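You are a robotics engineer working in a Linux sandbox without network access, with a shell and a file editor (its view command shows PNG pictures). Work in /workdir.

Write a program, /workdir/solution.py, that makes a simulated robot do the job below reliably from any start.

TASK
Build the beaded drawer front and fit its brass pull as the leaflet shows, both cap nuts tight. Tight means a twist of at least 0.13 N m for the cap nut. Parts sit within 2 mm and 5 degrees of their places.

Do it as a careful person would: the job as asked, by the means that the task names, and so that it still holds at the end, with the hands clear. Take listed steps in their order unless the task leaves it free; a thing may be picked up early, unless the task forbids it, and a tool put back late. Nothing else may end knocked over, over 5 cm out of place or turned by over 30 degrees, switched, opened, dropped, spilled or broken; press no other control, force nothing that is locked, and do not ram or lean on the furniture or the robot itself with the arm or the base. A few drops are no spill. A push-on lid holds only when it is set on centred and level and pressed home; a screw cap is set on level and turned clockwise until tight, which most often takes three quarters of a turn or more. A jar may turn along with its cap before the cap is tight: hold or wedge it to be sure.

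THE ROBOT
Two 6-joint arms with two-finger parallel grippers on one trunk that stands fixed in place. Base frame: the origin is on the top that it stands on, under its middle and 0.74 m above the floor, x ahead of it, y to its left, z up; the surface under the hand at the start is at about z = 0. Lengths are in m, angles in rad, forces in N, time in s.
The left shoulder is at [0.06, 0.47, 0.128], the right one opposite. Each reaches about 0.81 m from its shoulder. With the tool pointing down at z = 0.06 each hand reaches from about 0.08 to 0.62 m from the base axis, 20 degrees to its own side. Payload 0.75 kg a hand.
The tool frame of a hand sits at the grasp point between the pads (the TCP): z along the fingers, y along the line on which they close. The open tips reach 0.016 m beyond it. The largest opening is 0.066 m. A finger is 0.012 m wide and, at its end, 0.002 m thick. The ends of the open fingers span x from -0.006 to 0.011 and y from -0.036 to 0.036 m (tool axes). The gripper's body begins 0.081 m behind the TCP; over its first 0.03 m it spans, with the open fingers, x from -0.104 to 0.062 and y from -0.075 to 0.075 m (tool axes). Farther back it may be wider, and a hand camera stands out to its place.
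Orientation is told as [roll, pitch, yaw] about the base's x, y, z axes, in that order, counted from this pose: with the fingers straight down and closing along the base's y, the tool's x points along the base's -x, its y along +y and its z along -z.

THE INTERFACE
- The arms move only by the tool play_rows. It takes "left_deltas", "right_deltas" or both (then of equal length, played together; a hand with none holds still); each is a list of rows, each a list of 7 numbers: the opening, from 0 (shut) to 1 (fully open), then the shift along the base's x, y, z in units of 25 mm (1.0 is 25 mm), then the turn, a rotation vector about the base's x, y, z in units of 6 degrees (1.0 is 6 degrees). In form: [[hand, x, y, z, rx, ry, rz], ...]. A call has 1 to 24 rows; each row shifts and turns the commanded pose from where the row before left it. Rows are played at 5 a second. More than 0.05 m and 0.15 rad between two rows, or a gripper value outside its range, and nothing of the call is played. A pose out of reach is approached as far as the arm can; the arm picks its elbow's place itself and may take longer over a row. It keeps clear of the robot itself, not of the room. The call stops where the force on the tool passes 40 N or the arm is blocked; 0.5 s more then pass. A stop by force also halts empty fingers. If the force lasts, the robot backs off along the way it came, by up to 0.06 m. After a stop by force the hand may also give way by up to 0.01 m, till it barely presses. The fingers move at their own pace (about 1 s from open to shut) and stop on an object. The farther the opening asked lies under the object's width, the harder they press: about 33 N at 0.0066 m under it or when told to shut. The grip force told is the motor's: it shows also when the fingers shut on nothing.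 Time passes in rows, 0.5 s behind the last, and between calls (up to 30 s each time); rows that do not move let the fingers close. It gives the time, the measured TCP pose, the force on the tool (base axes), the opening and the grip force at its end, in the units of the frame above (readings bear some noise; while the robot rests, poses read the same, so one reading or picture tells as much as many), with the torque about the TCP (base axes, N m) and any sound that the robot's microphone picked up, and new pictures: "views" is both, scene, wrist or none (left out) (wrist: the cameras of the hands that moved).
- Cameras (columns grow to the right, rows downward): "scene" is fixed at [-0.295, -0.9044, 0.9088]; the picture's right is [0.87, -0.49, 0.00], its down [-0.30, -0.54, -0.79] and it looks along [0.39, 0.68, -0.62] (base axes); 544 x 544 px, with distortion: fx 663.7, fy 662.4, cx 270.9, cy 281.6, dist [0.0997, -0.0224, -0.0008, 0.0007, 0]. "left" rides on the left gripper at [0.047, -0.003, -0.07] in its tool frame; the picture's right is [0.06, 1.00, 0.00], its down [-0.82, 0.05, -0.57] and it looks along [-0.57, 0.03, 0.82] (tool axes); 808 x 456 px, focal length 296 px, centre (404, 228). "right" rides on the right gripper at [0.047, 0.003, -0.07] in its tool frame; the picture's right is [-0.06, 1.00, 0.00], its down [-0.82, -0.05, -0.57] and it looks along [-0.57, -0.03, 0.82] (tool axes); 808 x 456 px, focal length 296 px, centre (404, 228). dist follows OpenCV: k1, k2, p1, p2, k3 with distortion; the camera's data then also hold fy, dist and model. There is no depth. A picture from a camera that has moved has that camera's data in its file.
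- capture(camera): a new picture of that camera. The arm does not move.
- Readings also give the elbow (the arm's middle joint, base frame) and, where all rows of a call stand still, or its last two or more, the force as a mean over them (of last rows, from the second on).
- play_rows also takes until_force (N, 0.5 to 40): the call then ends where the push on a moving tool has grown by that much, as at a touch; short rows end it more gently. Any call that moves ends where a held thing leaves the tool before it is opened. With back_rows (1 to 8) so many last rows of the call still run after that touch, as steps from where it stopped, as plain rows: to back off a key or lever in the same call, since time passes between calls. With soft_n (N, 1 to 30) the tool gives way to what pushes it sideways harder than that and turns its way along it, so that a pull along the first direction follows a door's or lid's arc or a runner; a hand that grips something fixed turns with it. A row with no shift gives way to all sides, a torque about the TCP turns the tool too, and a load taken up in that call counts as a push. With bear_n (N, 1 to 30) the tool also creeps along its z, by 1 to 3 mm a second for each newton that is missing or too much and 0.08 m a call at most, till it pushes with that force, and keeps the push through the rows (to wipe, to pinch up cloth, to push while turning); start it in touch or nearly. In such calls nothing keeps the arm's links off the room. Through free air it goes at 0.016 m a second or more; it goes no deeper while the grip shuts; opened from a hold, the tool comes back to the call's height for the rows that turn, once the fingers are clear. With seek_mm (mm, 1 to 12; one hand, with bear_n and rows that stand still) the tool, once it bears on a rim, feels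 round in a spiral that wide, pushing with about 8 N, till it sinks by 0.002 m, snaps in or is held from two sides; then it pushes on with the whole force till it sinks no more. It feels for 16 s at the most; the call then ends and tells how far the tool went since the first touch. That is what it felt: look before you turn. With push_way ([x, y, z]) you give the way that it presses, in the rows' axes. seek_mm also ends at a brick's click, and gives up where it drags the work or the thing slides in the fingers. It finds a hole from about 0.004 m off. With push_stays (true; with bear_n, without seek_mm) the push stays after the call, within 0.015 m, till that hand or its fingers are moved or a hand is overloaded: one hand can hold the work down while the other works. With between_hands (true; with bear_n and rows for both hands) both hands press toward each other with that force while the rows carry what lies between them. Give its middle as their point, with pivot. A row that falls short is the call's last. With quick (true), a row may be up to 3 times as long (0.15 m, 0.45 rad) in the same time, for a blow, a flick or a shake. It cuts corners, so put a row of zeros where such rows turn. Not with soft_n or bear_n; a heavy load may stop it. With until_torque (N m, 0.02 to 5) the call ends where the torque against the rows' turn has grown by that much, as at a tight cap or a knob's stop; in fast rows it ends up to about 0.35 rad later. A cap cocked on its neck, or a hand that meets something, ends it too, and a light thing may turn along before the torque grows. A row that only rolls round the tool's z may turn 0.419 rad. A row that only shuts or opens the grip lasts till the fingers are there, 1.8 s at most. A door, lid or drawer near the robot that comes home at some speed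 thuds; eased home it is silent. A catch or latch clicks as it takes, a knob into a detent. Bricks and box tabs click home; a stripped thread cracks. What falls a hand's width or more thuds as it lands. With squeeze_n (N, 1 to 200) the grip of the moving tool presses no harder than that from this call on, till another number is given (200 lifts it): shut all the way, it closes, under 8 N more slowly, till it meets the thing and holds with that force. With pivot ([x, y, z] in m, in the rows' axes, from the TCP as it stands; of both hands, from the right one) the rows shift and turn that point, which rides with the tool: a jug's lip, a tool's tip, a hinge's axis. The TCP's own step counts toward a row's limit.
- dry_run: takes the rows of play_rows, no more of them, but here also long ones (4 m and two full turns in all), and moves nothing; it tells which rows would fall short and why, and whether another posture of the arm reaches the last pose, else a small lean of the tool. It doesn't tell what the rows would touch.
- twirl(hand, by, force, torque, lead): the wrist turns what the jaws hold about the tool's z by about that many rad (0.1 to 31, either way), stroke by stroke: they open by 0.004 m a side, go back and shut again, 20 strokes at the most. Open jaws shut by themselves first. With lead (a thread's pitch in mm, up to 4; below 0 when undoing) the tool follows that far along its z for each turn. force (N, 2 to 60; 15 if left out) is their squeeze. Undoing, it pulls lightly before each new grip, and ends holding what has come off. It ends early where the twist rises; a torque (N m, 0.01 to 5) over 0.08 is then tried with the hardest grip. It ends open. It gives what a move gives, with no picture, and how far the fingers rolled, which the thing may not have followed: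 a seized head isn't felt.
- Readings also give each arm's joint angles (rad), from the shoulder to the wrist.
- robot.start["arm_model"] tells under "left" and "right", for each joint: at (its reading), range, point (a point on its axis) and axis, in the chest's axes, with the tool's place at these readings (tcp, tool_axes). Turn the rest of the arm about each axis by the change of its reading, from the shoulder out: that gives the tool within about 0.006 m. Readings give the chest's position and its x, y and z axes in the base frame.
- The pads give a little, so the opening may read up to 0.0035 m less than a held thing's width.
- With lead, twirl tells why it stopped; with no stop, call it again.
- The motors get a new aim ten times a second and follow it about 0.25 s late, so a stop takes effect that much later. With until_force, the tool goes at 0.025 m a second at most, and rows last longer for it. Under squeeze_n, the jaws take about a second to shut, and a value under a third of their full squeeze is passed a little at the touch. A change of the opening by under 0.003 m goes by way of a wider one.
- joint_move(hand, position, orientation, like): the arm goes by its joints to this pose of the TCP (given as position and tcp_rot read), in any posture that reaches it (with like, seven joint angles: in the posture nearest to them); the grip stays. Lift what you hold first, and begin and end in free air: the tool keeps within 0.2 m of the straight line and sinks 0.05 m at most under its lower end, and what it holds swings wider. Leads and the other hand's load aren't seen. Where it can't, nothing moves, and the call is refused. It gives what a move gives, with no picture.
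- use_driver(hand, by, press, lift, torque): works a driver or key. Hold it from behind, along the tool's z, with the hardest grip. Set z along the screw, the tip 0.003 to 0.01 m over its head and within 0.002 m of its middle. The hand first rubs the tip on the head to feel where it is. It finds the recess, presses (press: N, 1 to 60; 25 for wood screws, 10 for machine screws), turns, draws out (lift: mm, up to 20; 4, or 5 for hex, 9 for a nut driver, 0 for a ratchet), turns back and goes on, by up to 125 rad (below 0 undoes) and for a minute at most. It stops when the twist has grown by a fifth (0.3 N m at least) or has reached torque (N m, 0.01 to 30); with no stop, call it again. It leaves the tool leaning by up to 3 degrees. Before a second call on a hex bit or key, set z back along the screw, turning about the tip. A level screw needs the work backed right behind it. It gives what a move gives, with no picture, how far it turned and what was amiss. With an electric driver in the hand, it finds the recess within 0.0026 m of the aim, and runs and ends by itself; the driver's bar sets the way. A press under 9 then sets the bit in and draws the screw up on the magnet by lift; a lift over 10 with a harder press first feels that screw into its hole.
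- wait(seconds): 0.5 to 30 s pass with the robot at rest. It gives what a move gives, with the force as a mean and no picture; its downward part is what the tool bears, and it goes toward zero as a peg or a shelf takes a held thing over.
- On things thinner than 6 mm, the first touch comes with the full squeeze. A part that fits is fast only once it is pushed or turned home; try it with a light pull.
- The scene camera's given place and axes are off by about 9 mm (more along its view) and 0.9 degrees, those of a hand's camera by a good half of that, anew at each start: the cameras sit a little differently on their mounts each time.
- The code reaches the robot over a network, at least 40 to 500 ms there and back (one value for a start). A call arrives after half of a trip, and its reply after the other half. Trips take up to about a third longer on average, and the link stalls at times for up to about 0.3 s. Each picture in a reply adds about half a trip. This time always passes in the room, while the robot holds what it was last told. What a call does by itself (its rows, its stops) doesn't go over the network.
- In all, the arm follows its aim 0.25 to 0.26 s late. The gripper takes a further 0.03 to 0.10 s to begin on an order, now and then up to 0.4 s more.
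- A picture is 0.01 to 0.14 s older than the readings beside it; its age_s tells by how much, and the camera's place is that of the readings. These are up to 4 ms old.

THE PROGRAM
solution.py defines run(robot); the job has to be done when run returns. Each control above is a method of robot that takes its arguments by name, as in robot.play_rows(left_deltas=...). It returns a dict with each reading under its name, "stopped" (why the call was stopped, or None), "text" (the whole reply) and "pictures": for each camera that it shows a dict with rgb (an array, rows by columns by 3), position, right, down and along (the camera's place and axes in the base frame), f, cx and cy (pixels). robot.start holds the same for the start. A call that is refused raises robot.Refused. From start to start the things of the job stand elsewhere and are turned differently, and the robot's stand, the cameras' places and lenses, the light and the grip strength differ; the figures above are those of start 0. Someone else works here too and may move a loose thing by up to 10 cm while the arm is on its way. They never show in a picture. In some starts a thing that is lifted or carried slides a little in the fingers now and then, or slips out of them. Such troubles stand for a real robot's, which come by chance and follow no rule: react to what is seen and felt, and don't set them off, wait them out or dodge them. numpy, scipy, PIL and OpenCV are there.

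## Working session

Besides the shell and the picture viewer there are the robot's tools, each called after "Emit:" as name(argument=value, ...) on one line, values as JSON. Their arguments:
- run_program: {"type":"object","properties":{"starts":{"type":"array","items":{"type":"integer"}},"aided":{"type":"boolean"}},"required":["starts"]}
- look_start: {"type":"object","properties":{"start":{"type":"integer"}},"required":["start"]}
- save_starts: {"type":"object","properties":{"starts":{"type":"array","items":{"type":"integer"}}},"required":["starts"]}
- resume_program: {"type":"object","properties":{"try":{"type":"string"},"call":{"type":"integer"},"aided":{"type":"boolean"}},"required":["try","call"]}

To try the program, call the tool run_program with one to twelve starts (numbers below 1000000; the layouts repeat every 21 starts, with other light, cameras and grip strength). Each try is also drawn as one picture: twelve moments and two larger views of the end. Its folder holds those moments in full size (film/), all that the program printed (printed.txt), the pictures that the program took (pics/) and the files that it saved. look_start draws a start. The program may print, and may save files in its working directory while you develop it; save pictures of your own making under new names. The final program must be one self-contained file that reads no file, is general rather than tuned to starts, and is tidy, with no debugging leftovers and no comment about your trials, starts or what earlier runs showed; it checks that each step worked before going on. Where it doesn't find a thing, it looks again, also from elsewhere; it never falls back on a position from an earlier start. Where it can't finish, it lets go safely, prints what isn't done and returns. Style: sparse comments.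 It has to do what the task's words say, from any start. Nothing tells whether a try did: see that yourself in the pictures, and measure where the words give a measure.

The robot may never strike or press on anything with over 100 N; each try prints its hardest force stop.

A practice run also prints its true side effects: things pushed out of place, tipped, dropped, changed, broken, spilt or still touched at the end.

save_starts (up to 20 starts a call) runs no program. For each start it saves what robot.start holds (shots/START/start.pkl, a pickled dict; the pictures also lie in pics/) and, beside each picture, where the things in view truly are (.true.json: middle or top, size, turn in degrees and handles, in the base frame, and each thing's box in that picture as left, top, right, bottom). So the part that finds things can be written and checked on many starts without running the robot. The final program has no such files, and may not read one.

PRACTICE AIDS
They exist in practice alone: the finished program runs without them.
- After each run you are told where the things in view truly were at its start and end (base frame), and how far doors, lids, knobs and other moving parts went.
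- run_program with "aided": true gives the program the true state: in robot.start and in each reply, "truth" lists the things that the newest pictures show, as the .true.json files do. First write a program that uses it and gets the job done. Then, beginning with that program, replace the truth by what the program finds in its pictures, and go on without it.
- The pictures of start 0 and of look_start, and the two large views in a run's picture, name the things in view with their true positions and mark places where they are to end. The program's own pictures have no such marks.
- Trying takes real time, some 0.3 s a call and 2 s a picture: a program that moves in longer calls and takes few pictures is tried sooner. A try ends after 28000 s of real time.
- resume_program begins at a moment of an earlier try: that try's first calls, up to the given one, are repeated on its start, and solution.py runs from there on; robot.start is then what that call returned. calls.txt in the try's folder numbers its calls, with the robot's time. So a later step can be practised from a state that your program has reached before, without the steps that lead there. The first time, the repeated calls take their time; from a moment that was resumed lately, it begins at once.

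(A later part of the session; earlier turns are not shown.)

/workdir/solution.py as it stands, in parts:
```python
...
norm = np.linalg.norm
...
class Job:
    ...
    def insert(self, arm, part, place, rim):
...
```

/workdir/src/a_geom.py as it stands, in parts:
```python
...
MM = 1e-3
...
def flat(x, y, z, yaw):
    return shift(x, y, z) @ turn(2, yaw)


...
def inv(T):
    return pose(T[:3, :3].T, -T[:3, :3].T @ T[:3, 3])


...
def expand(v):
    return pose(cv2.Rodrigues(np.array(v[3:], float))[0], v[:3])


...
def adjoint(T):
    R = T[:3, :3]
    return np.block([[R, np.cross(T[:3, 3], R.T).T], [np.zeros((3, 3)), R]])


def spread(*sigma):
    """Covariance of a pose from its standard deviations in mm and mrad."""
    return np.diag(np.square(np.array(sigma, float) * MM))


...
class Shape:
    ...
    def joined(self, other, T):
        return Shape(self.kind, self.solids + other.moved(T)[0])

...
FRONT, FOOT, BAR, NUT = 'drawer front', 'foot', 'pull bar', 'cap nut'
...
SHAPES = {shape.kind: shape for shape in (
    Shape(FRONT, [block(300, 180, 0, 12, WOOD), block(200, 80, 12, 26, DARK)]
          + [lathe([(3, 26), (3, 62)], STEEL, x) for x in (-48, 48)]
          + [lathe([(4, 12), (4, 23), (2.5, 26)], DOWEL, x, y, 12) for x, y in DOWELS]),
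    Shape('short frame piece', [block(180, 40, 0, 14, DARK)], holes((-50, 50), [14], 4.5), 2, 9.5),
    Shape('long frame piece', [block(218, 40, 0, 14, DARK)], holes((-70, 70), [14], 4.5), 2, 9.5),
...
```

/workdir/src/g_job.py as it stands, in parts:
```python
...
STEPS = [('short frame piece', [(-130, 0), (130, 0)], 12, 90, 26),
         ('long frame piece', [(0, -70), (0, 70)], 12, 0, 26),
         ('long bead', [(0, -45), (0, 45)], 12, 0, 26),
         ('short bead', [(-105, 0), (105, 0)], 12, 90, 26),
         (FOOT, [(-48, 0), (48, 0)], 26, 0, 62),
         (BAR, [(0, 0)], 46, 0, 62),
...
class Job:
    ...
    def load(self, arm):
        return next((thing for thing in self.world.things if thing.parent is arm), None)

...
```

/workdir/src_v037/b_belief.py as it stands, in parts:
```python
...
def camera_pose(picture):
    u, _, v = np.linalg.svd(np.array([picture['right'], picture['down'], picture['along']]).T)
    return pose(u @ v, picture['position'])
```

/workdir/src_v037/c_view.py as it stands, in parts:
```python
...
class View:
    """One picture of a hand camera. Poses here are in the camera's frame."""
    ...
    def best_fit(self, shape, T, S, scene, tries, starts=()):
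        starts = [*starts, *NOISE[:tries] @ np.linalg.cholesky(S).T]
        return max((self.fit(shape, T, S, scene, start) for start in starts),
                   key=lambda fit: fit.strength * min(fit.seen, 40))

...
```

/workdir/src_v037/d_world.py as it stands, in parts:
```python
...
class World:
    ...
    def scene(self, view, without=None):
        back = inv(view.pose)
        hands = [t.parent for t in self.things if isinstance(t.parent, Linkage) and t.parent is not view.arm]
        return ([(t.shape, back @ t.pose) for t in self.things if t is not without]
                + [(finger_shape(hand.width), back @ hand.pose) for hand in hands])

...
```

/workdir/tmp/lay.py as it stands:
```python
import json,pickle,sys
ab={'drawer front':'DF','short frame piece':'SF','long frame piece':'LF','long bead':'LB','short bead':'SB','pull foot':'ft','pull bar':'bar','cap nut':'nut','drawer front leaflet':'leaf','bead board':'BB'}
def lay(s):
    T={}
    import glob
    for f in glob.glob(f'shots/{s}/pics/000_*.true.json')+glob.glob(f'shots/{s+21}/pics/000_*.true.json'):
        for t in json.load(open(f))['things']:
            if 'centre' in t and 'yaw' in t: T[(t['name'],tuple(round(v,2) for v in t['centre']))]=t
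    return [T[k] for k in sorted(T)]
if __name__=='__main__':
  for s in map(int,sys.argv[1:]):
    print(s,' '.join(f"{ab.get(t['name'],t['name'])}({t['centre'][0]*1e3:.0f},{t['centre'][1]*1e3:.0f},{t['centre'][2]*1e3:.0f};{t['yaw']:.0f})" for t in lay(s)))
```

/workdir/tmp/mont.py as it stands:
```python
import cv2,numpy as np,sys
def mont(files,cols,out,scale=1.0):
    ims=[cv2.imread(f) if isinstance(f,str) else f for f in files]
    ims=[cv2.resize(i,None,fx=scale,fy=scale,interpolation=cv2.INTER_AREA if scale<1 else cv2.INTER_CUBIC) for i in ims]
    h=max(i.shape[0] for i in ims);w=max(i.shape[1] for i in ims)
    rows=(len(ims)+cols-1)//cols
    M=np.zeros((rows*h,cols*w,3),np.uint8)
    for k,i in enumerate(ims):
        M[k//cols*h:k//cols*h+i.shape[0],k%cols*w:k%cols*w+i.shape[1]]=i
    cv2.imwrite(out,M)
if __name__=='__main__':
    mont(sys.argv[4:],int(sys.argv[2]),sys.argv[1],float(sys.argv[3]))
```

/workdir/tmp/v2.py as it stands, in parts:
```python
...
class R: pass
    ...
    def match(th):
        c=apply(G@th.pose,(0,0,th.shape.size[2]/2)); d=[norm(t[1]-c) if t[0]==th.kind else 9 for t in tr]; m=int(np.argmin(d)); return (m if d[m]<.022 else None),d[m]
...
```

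```bash
cd /workdir; cmp solution.py final_037.py && cmp solution.py runs/037_start273/solution.py && echo "same file"; cat > tmp/chk37.py <<'E'
import numpy as np
from scipy.optimize import least_squares
D={
273:"D 324 45 31 -92;S 328 175 19 178;L 393 43 19 88;B 369 43 23 -92;b 318 -60 23 -2;F 325 94 36 178;S 319 -85 19 -2;L 254 48 19 -92;B 278 46 23 88;b 327 151 23 -2;F 322 -3 36 -92;P 323 46 50 88;N 325 93 61 14;N 322 -3 61 52",
276:"D 355 108 31 -90;S 355 -22 19 180;L 426 108 19 90;B 401 108 23 -90;b 355 214 23 0;F 355 60 36 0;S 356 238 19 0;L 285 109 19 -90;B 311 107 23 90;b 356 3 23 0;F 356 156 36 180;P 355 109 50 89;N 356 156 61 70;N 355 60 61 100",
277:"D 317 -26 31 -91;S 320 104 19 -2;L 387 -28 19 89;B 271 -26 23 -91;b 315 -131 23 -1;F 316 -74 36 178;S 313 -156 19 -1;L 246 -24 19 89;B 362 -27 23 89;b 318 79 23 -1;F 318 22 36 -2;P 317 -26 50 88;N 315 -74 61 16;N 318 22 61 15",
278:"D 318 -24 31 -90;S 318 -155 19 0;L 388 -24 19 90;B 272 -25 23 90;b 317 -130 23 -180;F 318 -72 36 90;S 317 106 19 -180;L 248 -25 19 -90;B 363 -25 23 90;b 317 81 23 0;P 318 -24 50 90;N 318 -72 61 50;N 318 24 61 133",
281:"D 347 46 31 -92;S 342 -84 19 178;L 417 43 19 -92;B 302 49 23 -92;b 343 -59 23 -2;F 349 95 36 -2;S 352 176 19 178;L 277 49 19 -92;B 392 45 23 88;b 350 151 23 -2;F 346 -1 36 178;P 348 47 50 88;N 349 94 61 83;N 345 -2 61 -6",
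286:"D 302 65 31 17;S 426 103 19 107;L 323 -2 19 -163;B 314 22 23 17;b 201 36 23 -73;F 256 51 36 17;S 178 27 19 -73;L 282 132 19 17;B 289 108 23 17;b 403 95 23 107;F 348 79 36 17;P 302 65 50 17;N 256 51 61 15;N 348 79 61 -62",
288:"D 288 142 31 -162;S 164 102 19 -72;L 266 209 19 18;B 302 99 23 -162;b 388 175 23 108;F 333 158 36 109;S 411 183 19 -72;L 309 76 19 -162;B 274 185 23 18;b 188 110 23 108;F 241 127 36 18;P 288 142 50 18;N 333 157 61 103;N 242 127 61 88",
289:"D 332 45 31 -93;S 326 -86 19 177;L 402 41 19 87;B 287 47 23 87;b 327 -60 23 -3;F 335 92 36 177;S 338 175 19 177;L 262 48 19 -93;B 378 43 23 87;b 337 149 23 -2;F 330 -4 36 -3;P 332 44 50 87;N 330 -3 61 -137;N 334 92 61 104",
290:"D 274 90 31 -95;S 284 220 19 176;L 204 96 19 -95;B 229 95 23 85;b 282 195 23 176;F 279 138 36 -4;S 264 -39 19 175;L 344 85 19 -95;B 319 88 23 86;b 266 -14 23 -4;F 271 42 36 -95;P 274 91 50 85;N 270 42 61 -26;N 278 138 61 -111",
291:"D 327 180 31 22;S 207 130 19 -68;L 300 245 19 22;B 344 138 23 -158;b 425 219 23 -68;F 283 161 36 -68;S 448 230 19 -68;L 354 115 19 -158;B 311 222 23 -158;b 230 141 23 112;F 371 198 36 -68;P 328 180 50 -158;N 372 198 61 -69;N 283 161 61 96"}
G=dict(D=(0,0,31,0,180),S=(130,0,19,90,180),L=(0,70,19,0,180),B=(0,45,23,0,180),b=(105,0,23,90,180),F=(48,0,36,0,90),P=(0,0,50,0,180),N=(48,0,61,0,1e-9))
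for s,t in D.items():
    R=[(r.split()[0],np.array(r.split()[1:],float)) for r in t.split(';')]; d=R[0][1]
    def errs(p,kinds=None):
        c,n=np.cos(np.radians(p[2])),np.sin(np.radians(p[2])); out=[]
        for k,v in R:
            if kinds and k not in kinds: continue
            x,y=(v[:2]-p[:2])@[[c,-n],[n,c]]; g=G[k]
            out.append((x-np.sign(x)*g[0],y-np.sign(y)*g[1],v[2]-g[2],(v[3]-p[2]-g[3]+g[4]/2)%g[4]-g[4]/2))
        return np.array(out)
    p0=d[[0,1,3]]; p=least_squares(lambda p:errs(p,'DSLN')[:,:2].ravel(),p0,bounds=(p0-.5,p0+.5)).x
    e=errs(p); n=np.linalg.norm(e[:,:3],axis=1); raw=np.linalg.norm(errs(p0)[:,:3],axis=1)
    print(s,len(R)-1,'parts; worst %.1f mm (%s), as rounded %.1f; worst turn %.1f deg; z %.0f'%(n.max(),R[n.argmax()][0],raw.max(),abs(e[:,3]).max(),abs(e[:,2]).max()))
E
python tmp/chk37.py; python - <<'E'
import cv2,glob,numpy as np,sys
sys.path.insert(0,'/workdir/tmp')
ims=[]
for s in (273,276,277,278,281,286,288,289,290,291):
    f=sorted(glob.glob('/workdir/runs/037_start%d/pics/*.png'%s),key=lambda p:int(p.split('/')[-1].split('_')[0]))
    im=cv2.imread(f[-2]); im=cv2.resize(im,(484,273)); cv2.putText(im,str(s),(6,24),0,.8,(255,255,0),2); ims.append(im)
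    if s==278: extra=[cv2.resize(cv2.imread(p),(484,273)) for p in (f[-3],f[-1])]
ims+=extra
cv2.imwrite('/workdir/tmp/a.png',np.vstack([np.hstack(ims[i:i+3]) for i in range(0,12,3)]))
E
```

```text
same file
273 13 parts; worst 2.0 mm (b), as rounded 2.3; worst turn 0.0 deg; z 0
276 13 parts; worst 1.5 mm (B), as rounded 1.4; worst turn 0.7 deg; z 0
277 13 parts; worst 1.3 mm (b), as rounded 1.7; worst turn 0.5 deg; z 0
278 12 parts; worst 1.5 mm (b), as rounded 1.4; worst turn 0.2 deg; z 0
281 13 parts; worst 1.4 mm (P), as rounded 1.4; worst turn 0.3 deg; z 0
286 13 parts; worst 1.9 mm (b), as rounded 1.8; worst turn 0.0 deg; z 0
288 13 parts; worst 1.0 mm (F), as rounded 1.4; worst turn 0.9 deg; z 0
289 13 parts; worst 1.2 mm (B), as rounded 1.4; worst turn 0.7 deg; z 0
290 13 parts; worst 1.3 mm (B), as rounded 1.9; worst turn 0.5 deg; z 0
291 13 parts; worst 1.4 mm (b), as rounded 1.4; worst turn 0.5 deg; z 0
```

View /workdir/tmp/a.png

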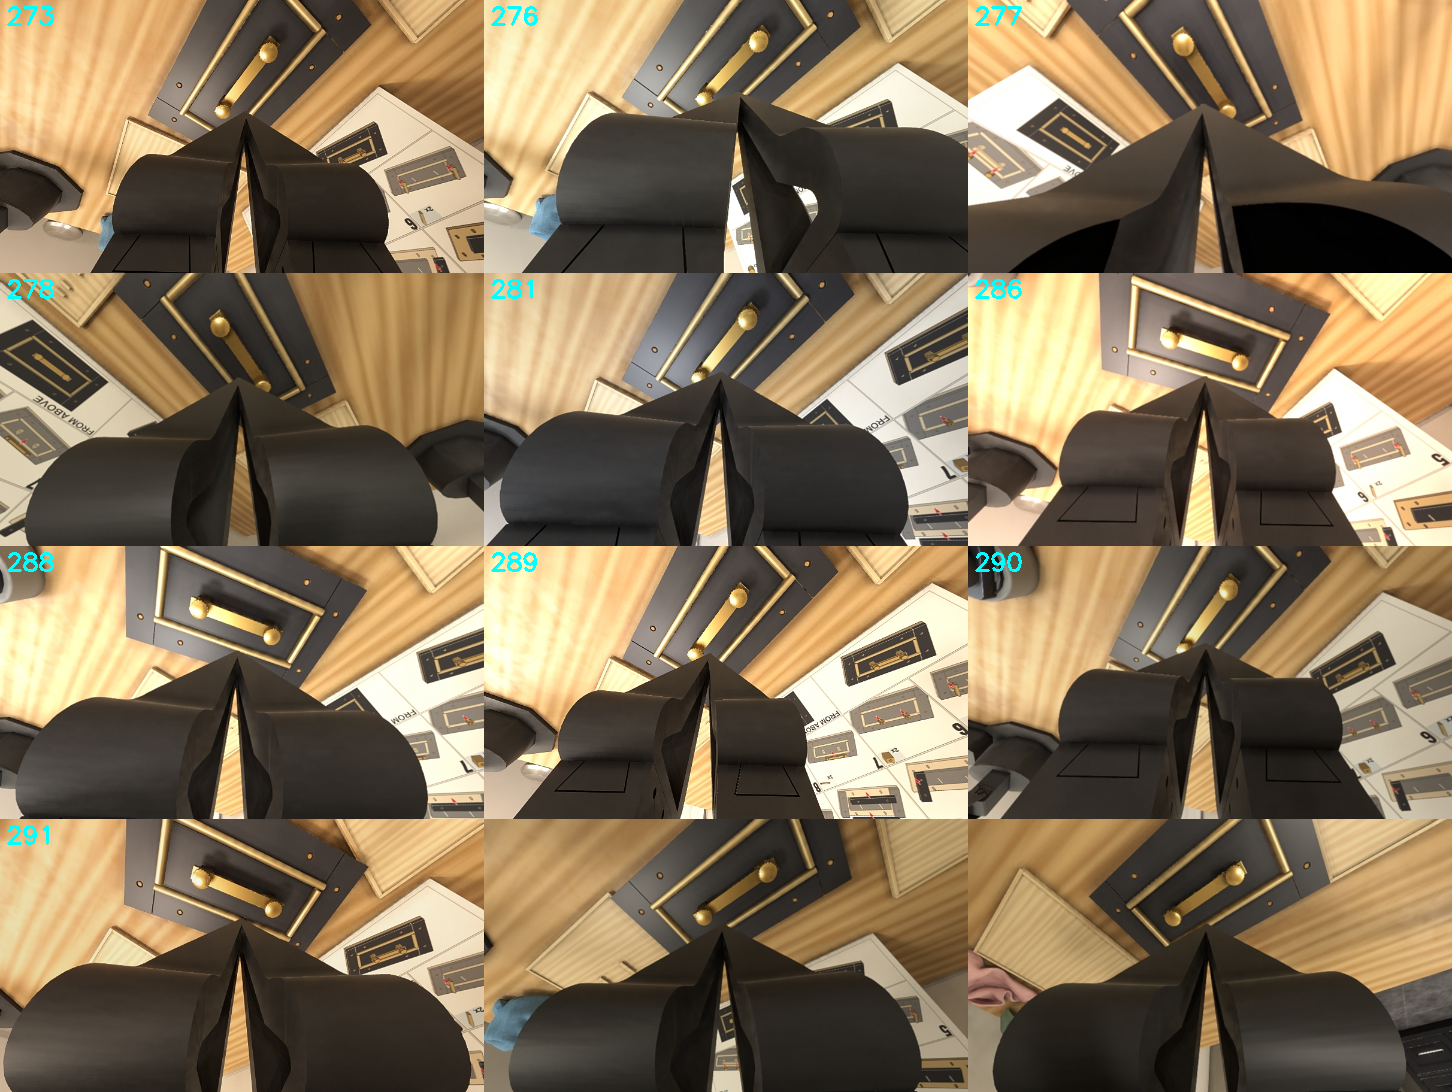

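View /workdir/runs/037_start278/film.png

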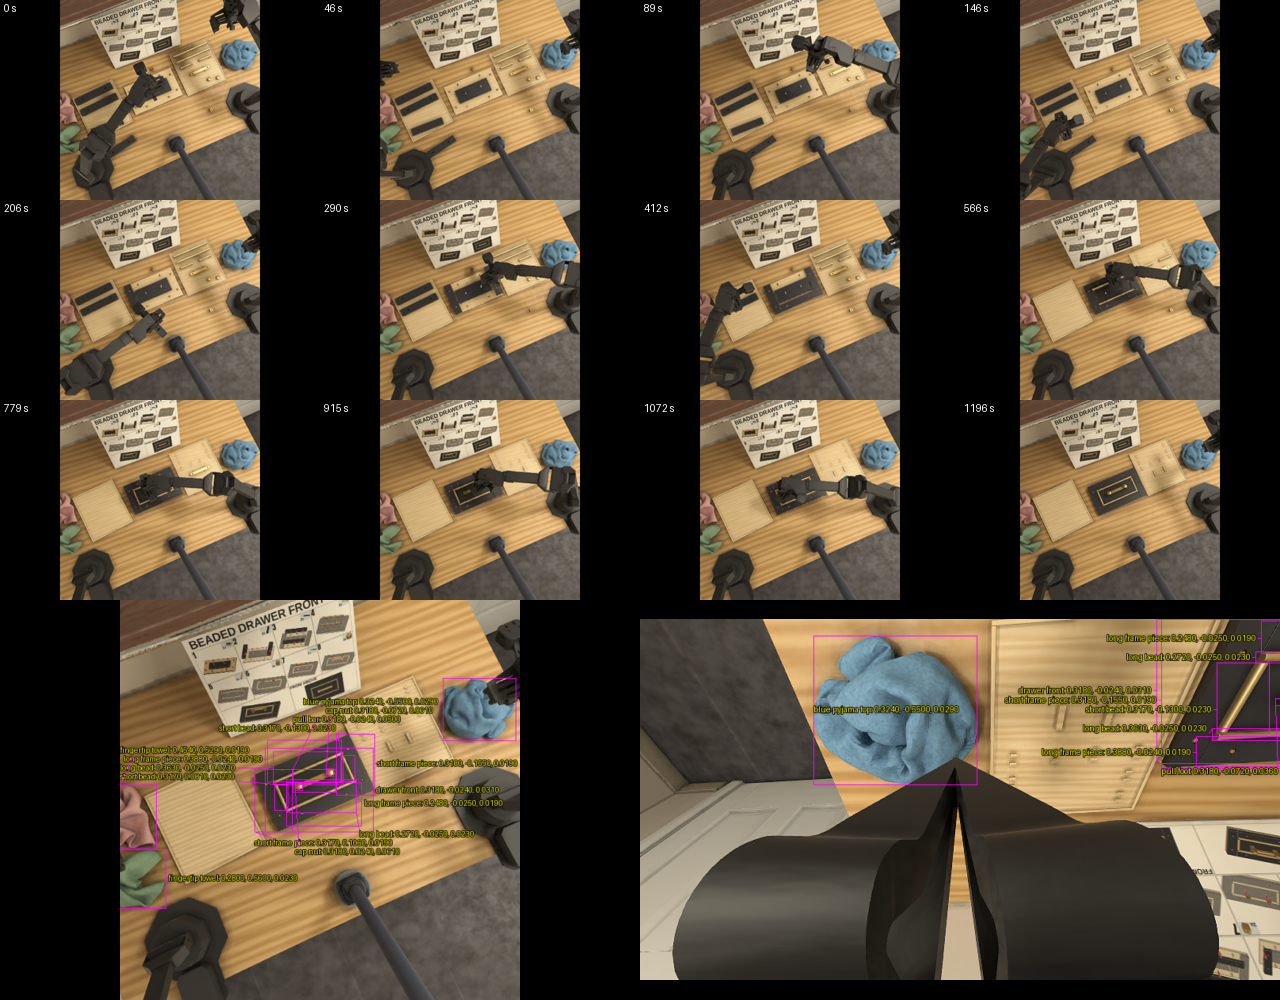

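```bash
cd /workdir; export OMP_NUM_THREADS=1; ls runs/037_start273/pics | wc -l; ls runs/037_start273/pics | sed -n '200,204p'; cat runs/037_start273/pics/$(ls runs/037_start273/pics | grep json | tail -1) | tr -d ' \n' | cut -c1-500; echo; python - <<'E'
import glob,re
import numpy as np
out={}
for f in sorted(glob.glob('/workdir/runs/03[24]_start*/notes.txt')):
    kind=None
    for l in open(f):
        m=re.match(r'\d+ pick (.*?) (left|right)',l)
        if m: kind=m[1]
        m=re.match(r' +placed True \[(.*?)\]',l)
        if m:
            v=np.array(m[1].split(),float)
            if abs(v[2])<3.5: out.setdefault(kind,[]).append(v)
for k,v in out.items():
    v=np.array(v); r=np.hypot(v[:,0],v[:,1]); print('%-18s n %d along mean %.2f sd %.2f; across sd %.2f; r 90%% %.1f max %.1f'%(k,len(v),v[:,0].mean(),v[:,0].std(),v[:,1].std(),np.percentile(r,90),r.max()))
print(np.sort(np.array(out['short bead'])[:,0]))
E
```

```text
296
334_right.png
335_right.json
335_right.png
337_right.json
337_right.png
{"position":[0.3795,0.0799,0.2881],"right":[0.5558,-0.8313,0.011],"down":[-0.6804,-0.4471,0.5806],"along":[-0.4777,-0.3302,-0.8141],"f":295.9,"cx":404.0,"cy":228.0,"age_s":0.083}

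short frame piece  n 43 along mean 0.01 sd 0.57; across sd 0.33; r 90% 1.1 max 1.6
long frame piece   n 43 along mean 0.70 sd 0.98; across sd 0.30; r 90% 1.8 max 4.0
long bead          n 55 along mean -0.10 sd 2.31; across sd 0.73; r 90% 2.8 max 12.5
short bead         n 48 along mean -0.38 sd 1.34; across sd 0.62; r 90% 2.2 max 3.3
foot               n 43 along mean 0.68 sd 0.61; across sd 0.46; r 90% 1.5 max 2.5
pull bar           n 21 along mean -0.27 sd 0.51; across sd 0.40; r 90% 1.1 max 1.2
cap nut            n 41 along mean -0.24 sd 0.34; across sd 0.34; r 90% 0.8 max 0.9
[-3.3 -3.3 -2.8 -2.2 -2.2 -2.  -1.9 -1.6 -1.6 -1.5 -1.5 -1.3 -1.3 -1.1
 -1.  -0.8 -0.8 -0.8 -0.8 -0.7 -0.6 -0.6 -0.5 -0.3 -0.3 -0.2 -0.2 -0.2
 -0.1 -0.1  0.2  0.2  0.2  0.4  0.4  0.4  0.6  0.6  0.6  0.7  0.8  1.2
  1.3  1.4  1.5  1.6  1.9  3.2]
```

```bash
cd /workdir; export OMP_NUM_THREADS=1; python - <<'E'
import json,glob
f=sorted(glob.glob('/workdir/shots/*/pics/*scene.true.json'))[0]; T=json.load(open(f)); T=T['things'] if isinstance(T,dict) else T
print({t['name']:t.get('size') for t in T if 'bead' in t['name'] or 'frame p' in t['name']})
E
cat > tmp/m37.py <<'E'
exec(open('/workdir/dev/off.py').read())
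from PIL import Image
END={273:(324,45,-92),276:(355,108,-90),277:(317,-26,-91),278:(318,-24,-90),281:(347,46,-92),286:(302,65,17),288:(288,142,-162),289:(332,45,-93),290:(274,90,-95),291:(327,180,22)}
parts=[(SHAPES[k],flat(x*MM,y*MM,z*MM,np.radians(yaw))) for k,pl,z,yaw,_ in STEPS for x,y in pl]
def build(ps):
    s=SHAPES[FRONT]
    for p in ps: s=s.joined(*p)
    return s
full=build(parts)
for S in map(int,sys.argv[1:]):
    x,y,yaw=END[S]; fs=sorted(glob.glob('runs/037_start%d/pics/*.png'%S),key=lambda p:int(p.split('/')[-1].split('_')[0]))[-int(9):]
    res={k:[] for k in range(8)}
    for f in fs:
        p=json.load(open(f[:-4]+'.json')); p['rgb']=np.array(Image.open(f).convert('RGB')); v=View(p); v.pose=camera_pose(p)
        dark=cv2.morphologyEx(np.uint8(v.features[...,1]<-99),cv2.MORPH_OPEN,np.ones((3,3)))
        T=inv(v.pose)@flat(x*MM,y*MM,0,np.radians(yaw)); A=adjoint(inv(T))
        fit=v.best_fit(full,T,A@spread(8,8,8,50,50,50)@A.T+spread(2,2,1,5,5,10),[],30)
        if fit.support<.5 or fit.seen<80: continue
        T=T@expand(fit.step); fit=v.best_fit(full,T,spread(1,1,1,5,5,5),[],3); T=T@expand(fit.step)
        for k in (6,7):
            sh,U=parts[k]; rest=build([q for j,q in enumerate(parts) if j!=k])
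            g=v.best_fit(sh,T@U,spread(2,.6,.2,20,2,6),[(rest,T)],5)
            if g.good and g.support>.7:
                sd=1e3/np.sqrt(g.information[0,0]+1); res[k].append((g.step[0]*1e3,g.step[1]*1e3,sd))
    for k in (6,7): print(S,'bead at x=%d'%(parts[k][1][0,3]*1e3),np.array(res[k]).round(1).tolist())
E
python tmp/m37.py 273 286 290 278
```

```text
{'short frame piece': [0.18, 0.04, 0.014], 'long frame piece': [0.218, 0.04, 0.014], 'long bead': [0.218, 0.009, 0.022], 'short bead': [0.079, 0.009, 0.022], 'bead board': [0.25, 0.28, 0.013]}
273 bead at x=-105 [[0.3, 0.2, 0.2], [0.2, 0.3, 0.2], [-0.1, 0.6, 0.2], [-0.4, 0.1, 0.3], [-2.8, -0.1, 0.4], [-0.8, 0.3, 0.3], [0.3, 0.3, 0.3]]
273 bead at x=105 [[-2.0, 0.5, 0.3], [2.5, 0.4, 0.4], [2.7, 0.0, 0.3]]
286 bead at x=-105 [[1.7, -0.1, 0.1], [2.1, -0.1, 0.3], [1.6, 0.0, 0.3], [1.7, -0.1, 0.3], [2.2, -0.1, 0.2], [1.7, -0.1, 0.3]]
286 bead at x=105 [[-0.4, -0.0, 0.1], [-0.9, -0.1, 0.3]]
290 bead at x=-105 [[-5.2, 0.6, 0.2], [-3.6, 0.4, 0.2], [-8.0, 0.2, 0.1], [-6.6, 0.2, 0.2], [0.1, 0.6, 0.2], [-0.0, 0.1, 0.3], [0.1, 0.1, 0.3], [-1.0, -0.1, 0.3], [0.6, 0.1, 0.3]]
290 bead at x=105 [[2.2, 0.0, 0.4], [2.5, 0.2, 0.3], [2.4, 0.0, 0.3]]
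278 bead at x=-105 [[-0.5, -0.0, 0.2], [-0.3, 0.1, 0.2], [-0.3, 0.0, 0.2], [-0.4, -0.0, 0.2], [1.7, -0.0, 0.4], [-1.3, -0.1, 0.3], [-1.4, -0.0, 0.3], [1.5, -0.2, 0.2]]
278 bead at x=105 [[-4.9, -0.2, 0.4], [-0.8, -0.1, 0.3], [2.0, -0.0, 0.3], [-0.7, -0.3, 0.3]]
```

```bash
cd /workdir; export OMP_NUM_THREADS=1; python - <<'E'
import cv2,glob,numpy as np
calls={int(l.split()[0]):float(l.split()[1]) for l in open('runs/037_start278/calls.txt')}
fs=sorted(glob.glob('runs/037_start278/pics/*.png'),key=lambda p:int(p.split('/')[-1].split('_')[0]))
fs=[f for f in fs if 760<calls.get(int(f.split('/')[-1].split('_')[0]),0)<900]
fs=fs[::max(1,len(fs)//12)][:12]; ims=[]
for f in fs:
    im=cv2.resize(cv2.imread(f),(484,273)); cv2.putText(im,f.split('/')[-1][:-4],(6,24),0,.7,(255,255,0),2); ims.append(im)
ims+=[0*ims[0]]*(12-len(ims))
cv2.imwrite('tmp/b.png',np.vstack([np.hstack(ims[i:i+3]) for i in range(0,12,3)]))
E
```

```text
(no output)
```

View /workdir/tmp/b.png

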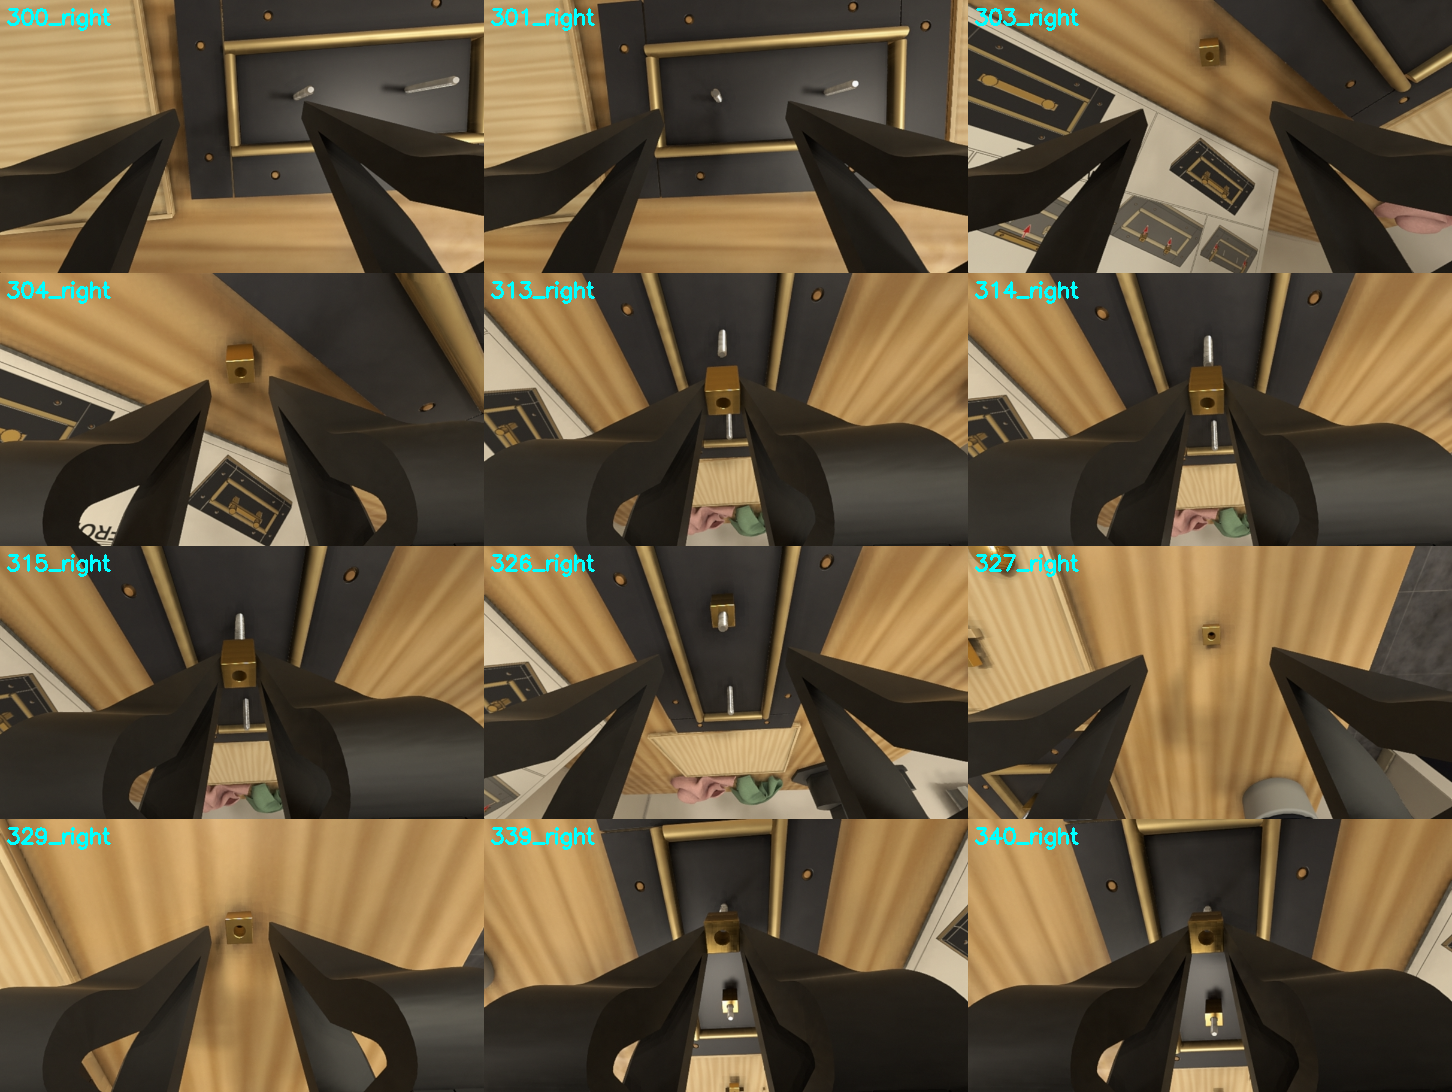

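```bash
cd /workdir; export OMP_NUM_THREADS=1; python - <<'E'
import json,glob
f=sorted(glob.glob('/workdir/shots/*/pics/*scene.true.json'))[0]; T=json.load(open(f)); T=T['things'] if isinstance(T,dict) else T
print([t for t in T if t['name'] in('short bead','drawer front')][:2])
E
cat > tmp/mc.py <<'E'
import numpy as np,re
src=open('tmp/chk37.py').read(); exec(src[:src.index('for s,t in')]); rng=np.random.default_rng(0); N=3000000
for s in D:
    R=[(r.split()[0],np.array(r.split()[1:],float)) for r in D[s].split(';')]
    p=R[0][1][[0,1,3]]+rng.uniform(-.5,.5,(N,3)); ok=np.ones(N,bool); Q=[]
    c,n=np.cos(np.radians(p[:,2])),np.sin(np.radians(p[:,2]))
    for k,v in R[1:]:
        if k in 'PF': continue
        d=v[:2]+rng.uniform(-.5,.5,(N,2))-p[:,:2]; x,y=d[:,0]*c+d[:,1]*n,-d[:,0]*n+d[:,1]*c; g=G[k]
        e=np.c_[x-np.sign(x)*g[0],y-np.sign(y)*g[1]]; Q.append((k,x,y,e))
        if k in 'SLN': ok&=np.hypot(*e.T)<.8
    side=lambda a:np.sign(np.median(a))
    for k,x,y,e in Q:
        for k2,x2,y2,_ in Q:
            if k=='B' and k2=='L' and side(y)==side(y2): ok&=(abs(y2)-abs(y)>24.3)&(abs(y)>44.3)
            if k=='b' and k2=='B': ok&=abs(y2-y)>43.8
            if k=='b' and k2=='S' and side(x)==side(x2): ok&=(abs(x2)-abs(x)>24.3)&(abs(x)>104.3)
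    w=np.max([np.hypot(*e[ok].T) for k,_,_,e in Q],axis=0)
    print(s,ok.sum(),'worst part: median %.1f, 95%% %.1f, share over 2 mm %.2f'%(np.median(w),np.percentile(w,95),(w>2).mean()))
E
python tmp/mc.py; python - <<'E'
import cv2,glob,numpy as np
fs=sorted(glob.glob('runs/037_start278/pics/*.png'),key=lambda p:int(p.split('/')[-1].split('_')[0]))
fs=[f for f in fs if 340<int(f.split('/')[-1].split('_')[0])<366]; print([f.split('/')[-1] for f in fs])
ims=[cv2.resize(cv2.imread(f),(484,273)) for f in fs[:9]]; ims+=[0*ims[0]]*(9-len(ims))
cv2.imwrite('tmp/b.png',np.vstack([np.hstack(ims[i:i+3]) for i in range(0,9,3)]))
E
```

```text
[{'name': 'drawer front', 'centre': [0.33, 0.045, 0.031], 'size': [0.3, 0.18, 0.062], 'yaw': -90.0, 'tilt': 0, 'foot_top_z': [0.0, 0.062], 'box': [236, 226, 328, 330]}, {'name': 'short bead', 'centre': [0.367, -0.198, 0.017], 'size': [0.079, 0.009, 0.022], 'yaw': -86.0, 'tilt': 0, 'foot_top_z': [0.006, 0.028], 'box': [388, 332, 402, 347]}]
273 507 worst part: median 1.6, 95% 2.0, share over 2 mm 0.05
276 2529 worst part: median 1.4, 95% 1.9, share over 2 mm 0.03
277 21827 worst part: median 1.5, 95% 1.9, share over 2 mm 0.03
278 9753 worst part: median 1.4, 95% 1.9, share over 2 mm 0.03
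281 196865 worst part: median 1.4, 95% 1.9, share over 2 mm 0.03
286 4996 worst part: median 1.4, 95% 1.8, share over 2 mm 0.01
288 17663 worst part: median 0.8, 95% 1.1, share over 2 mm 0.00
289 4290 worst part: median 1.0, 95% 1.4, share over 2 mm 0.00
290 44353 worst part: median 1.5, 95% 1.9, share over 2 mm 0.03
291 7034 worst part: median 1.3, 95% 1.7, share over 2 mm 0.00
['341_right.png', '351_right.png', '352_right.png', '353_right.png', '361_right.png', '362_right.png', '363_right.png']
```

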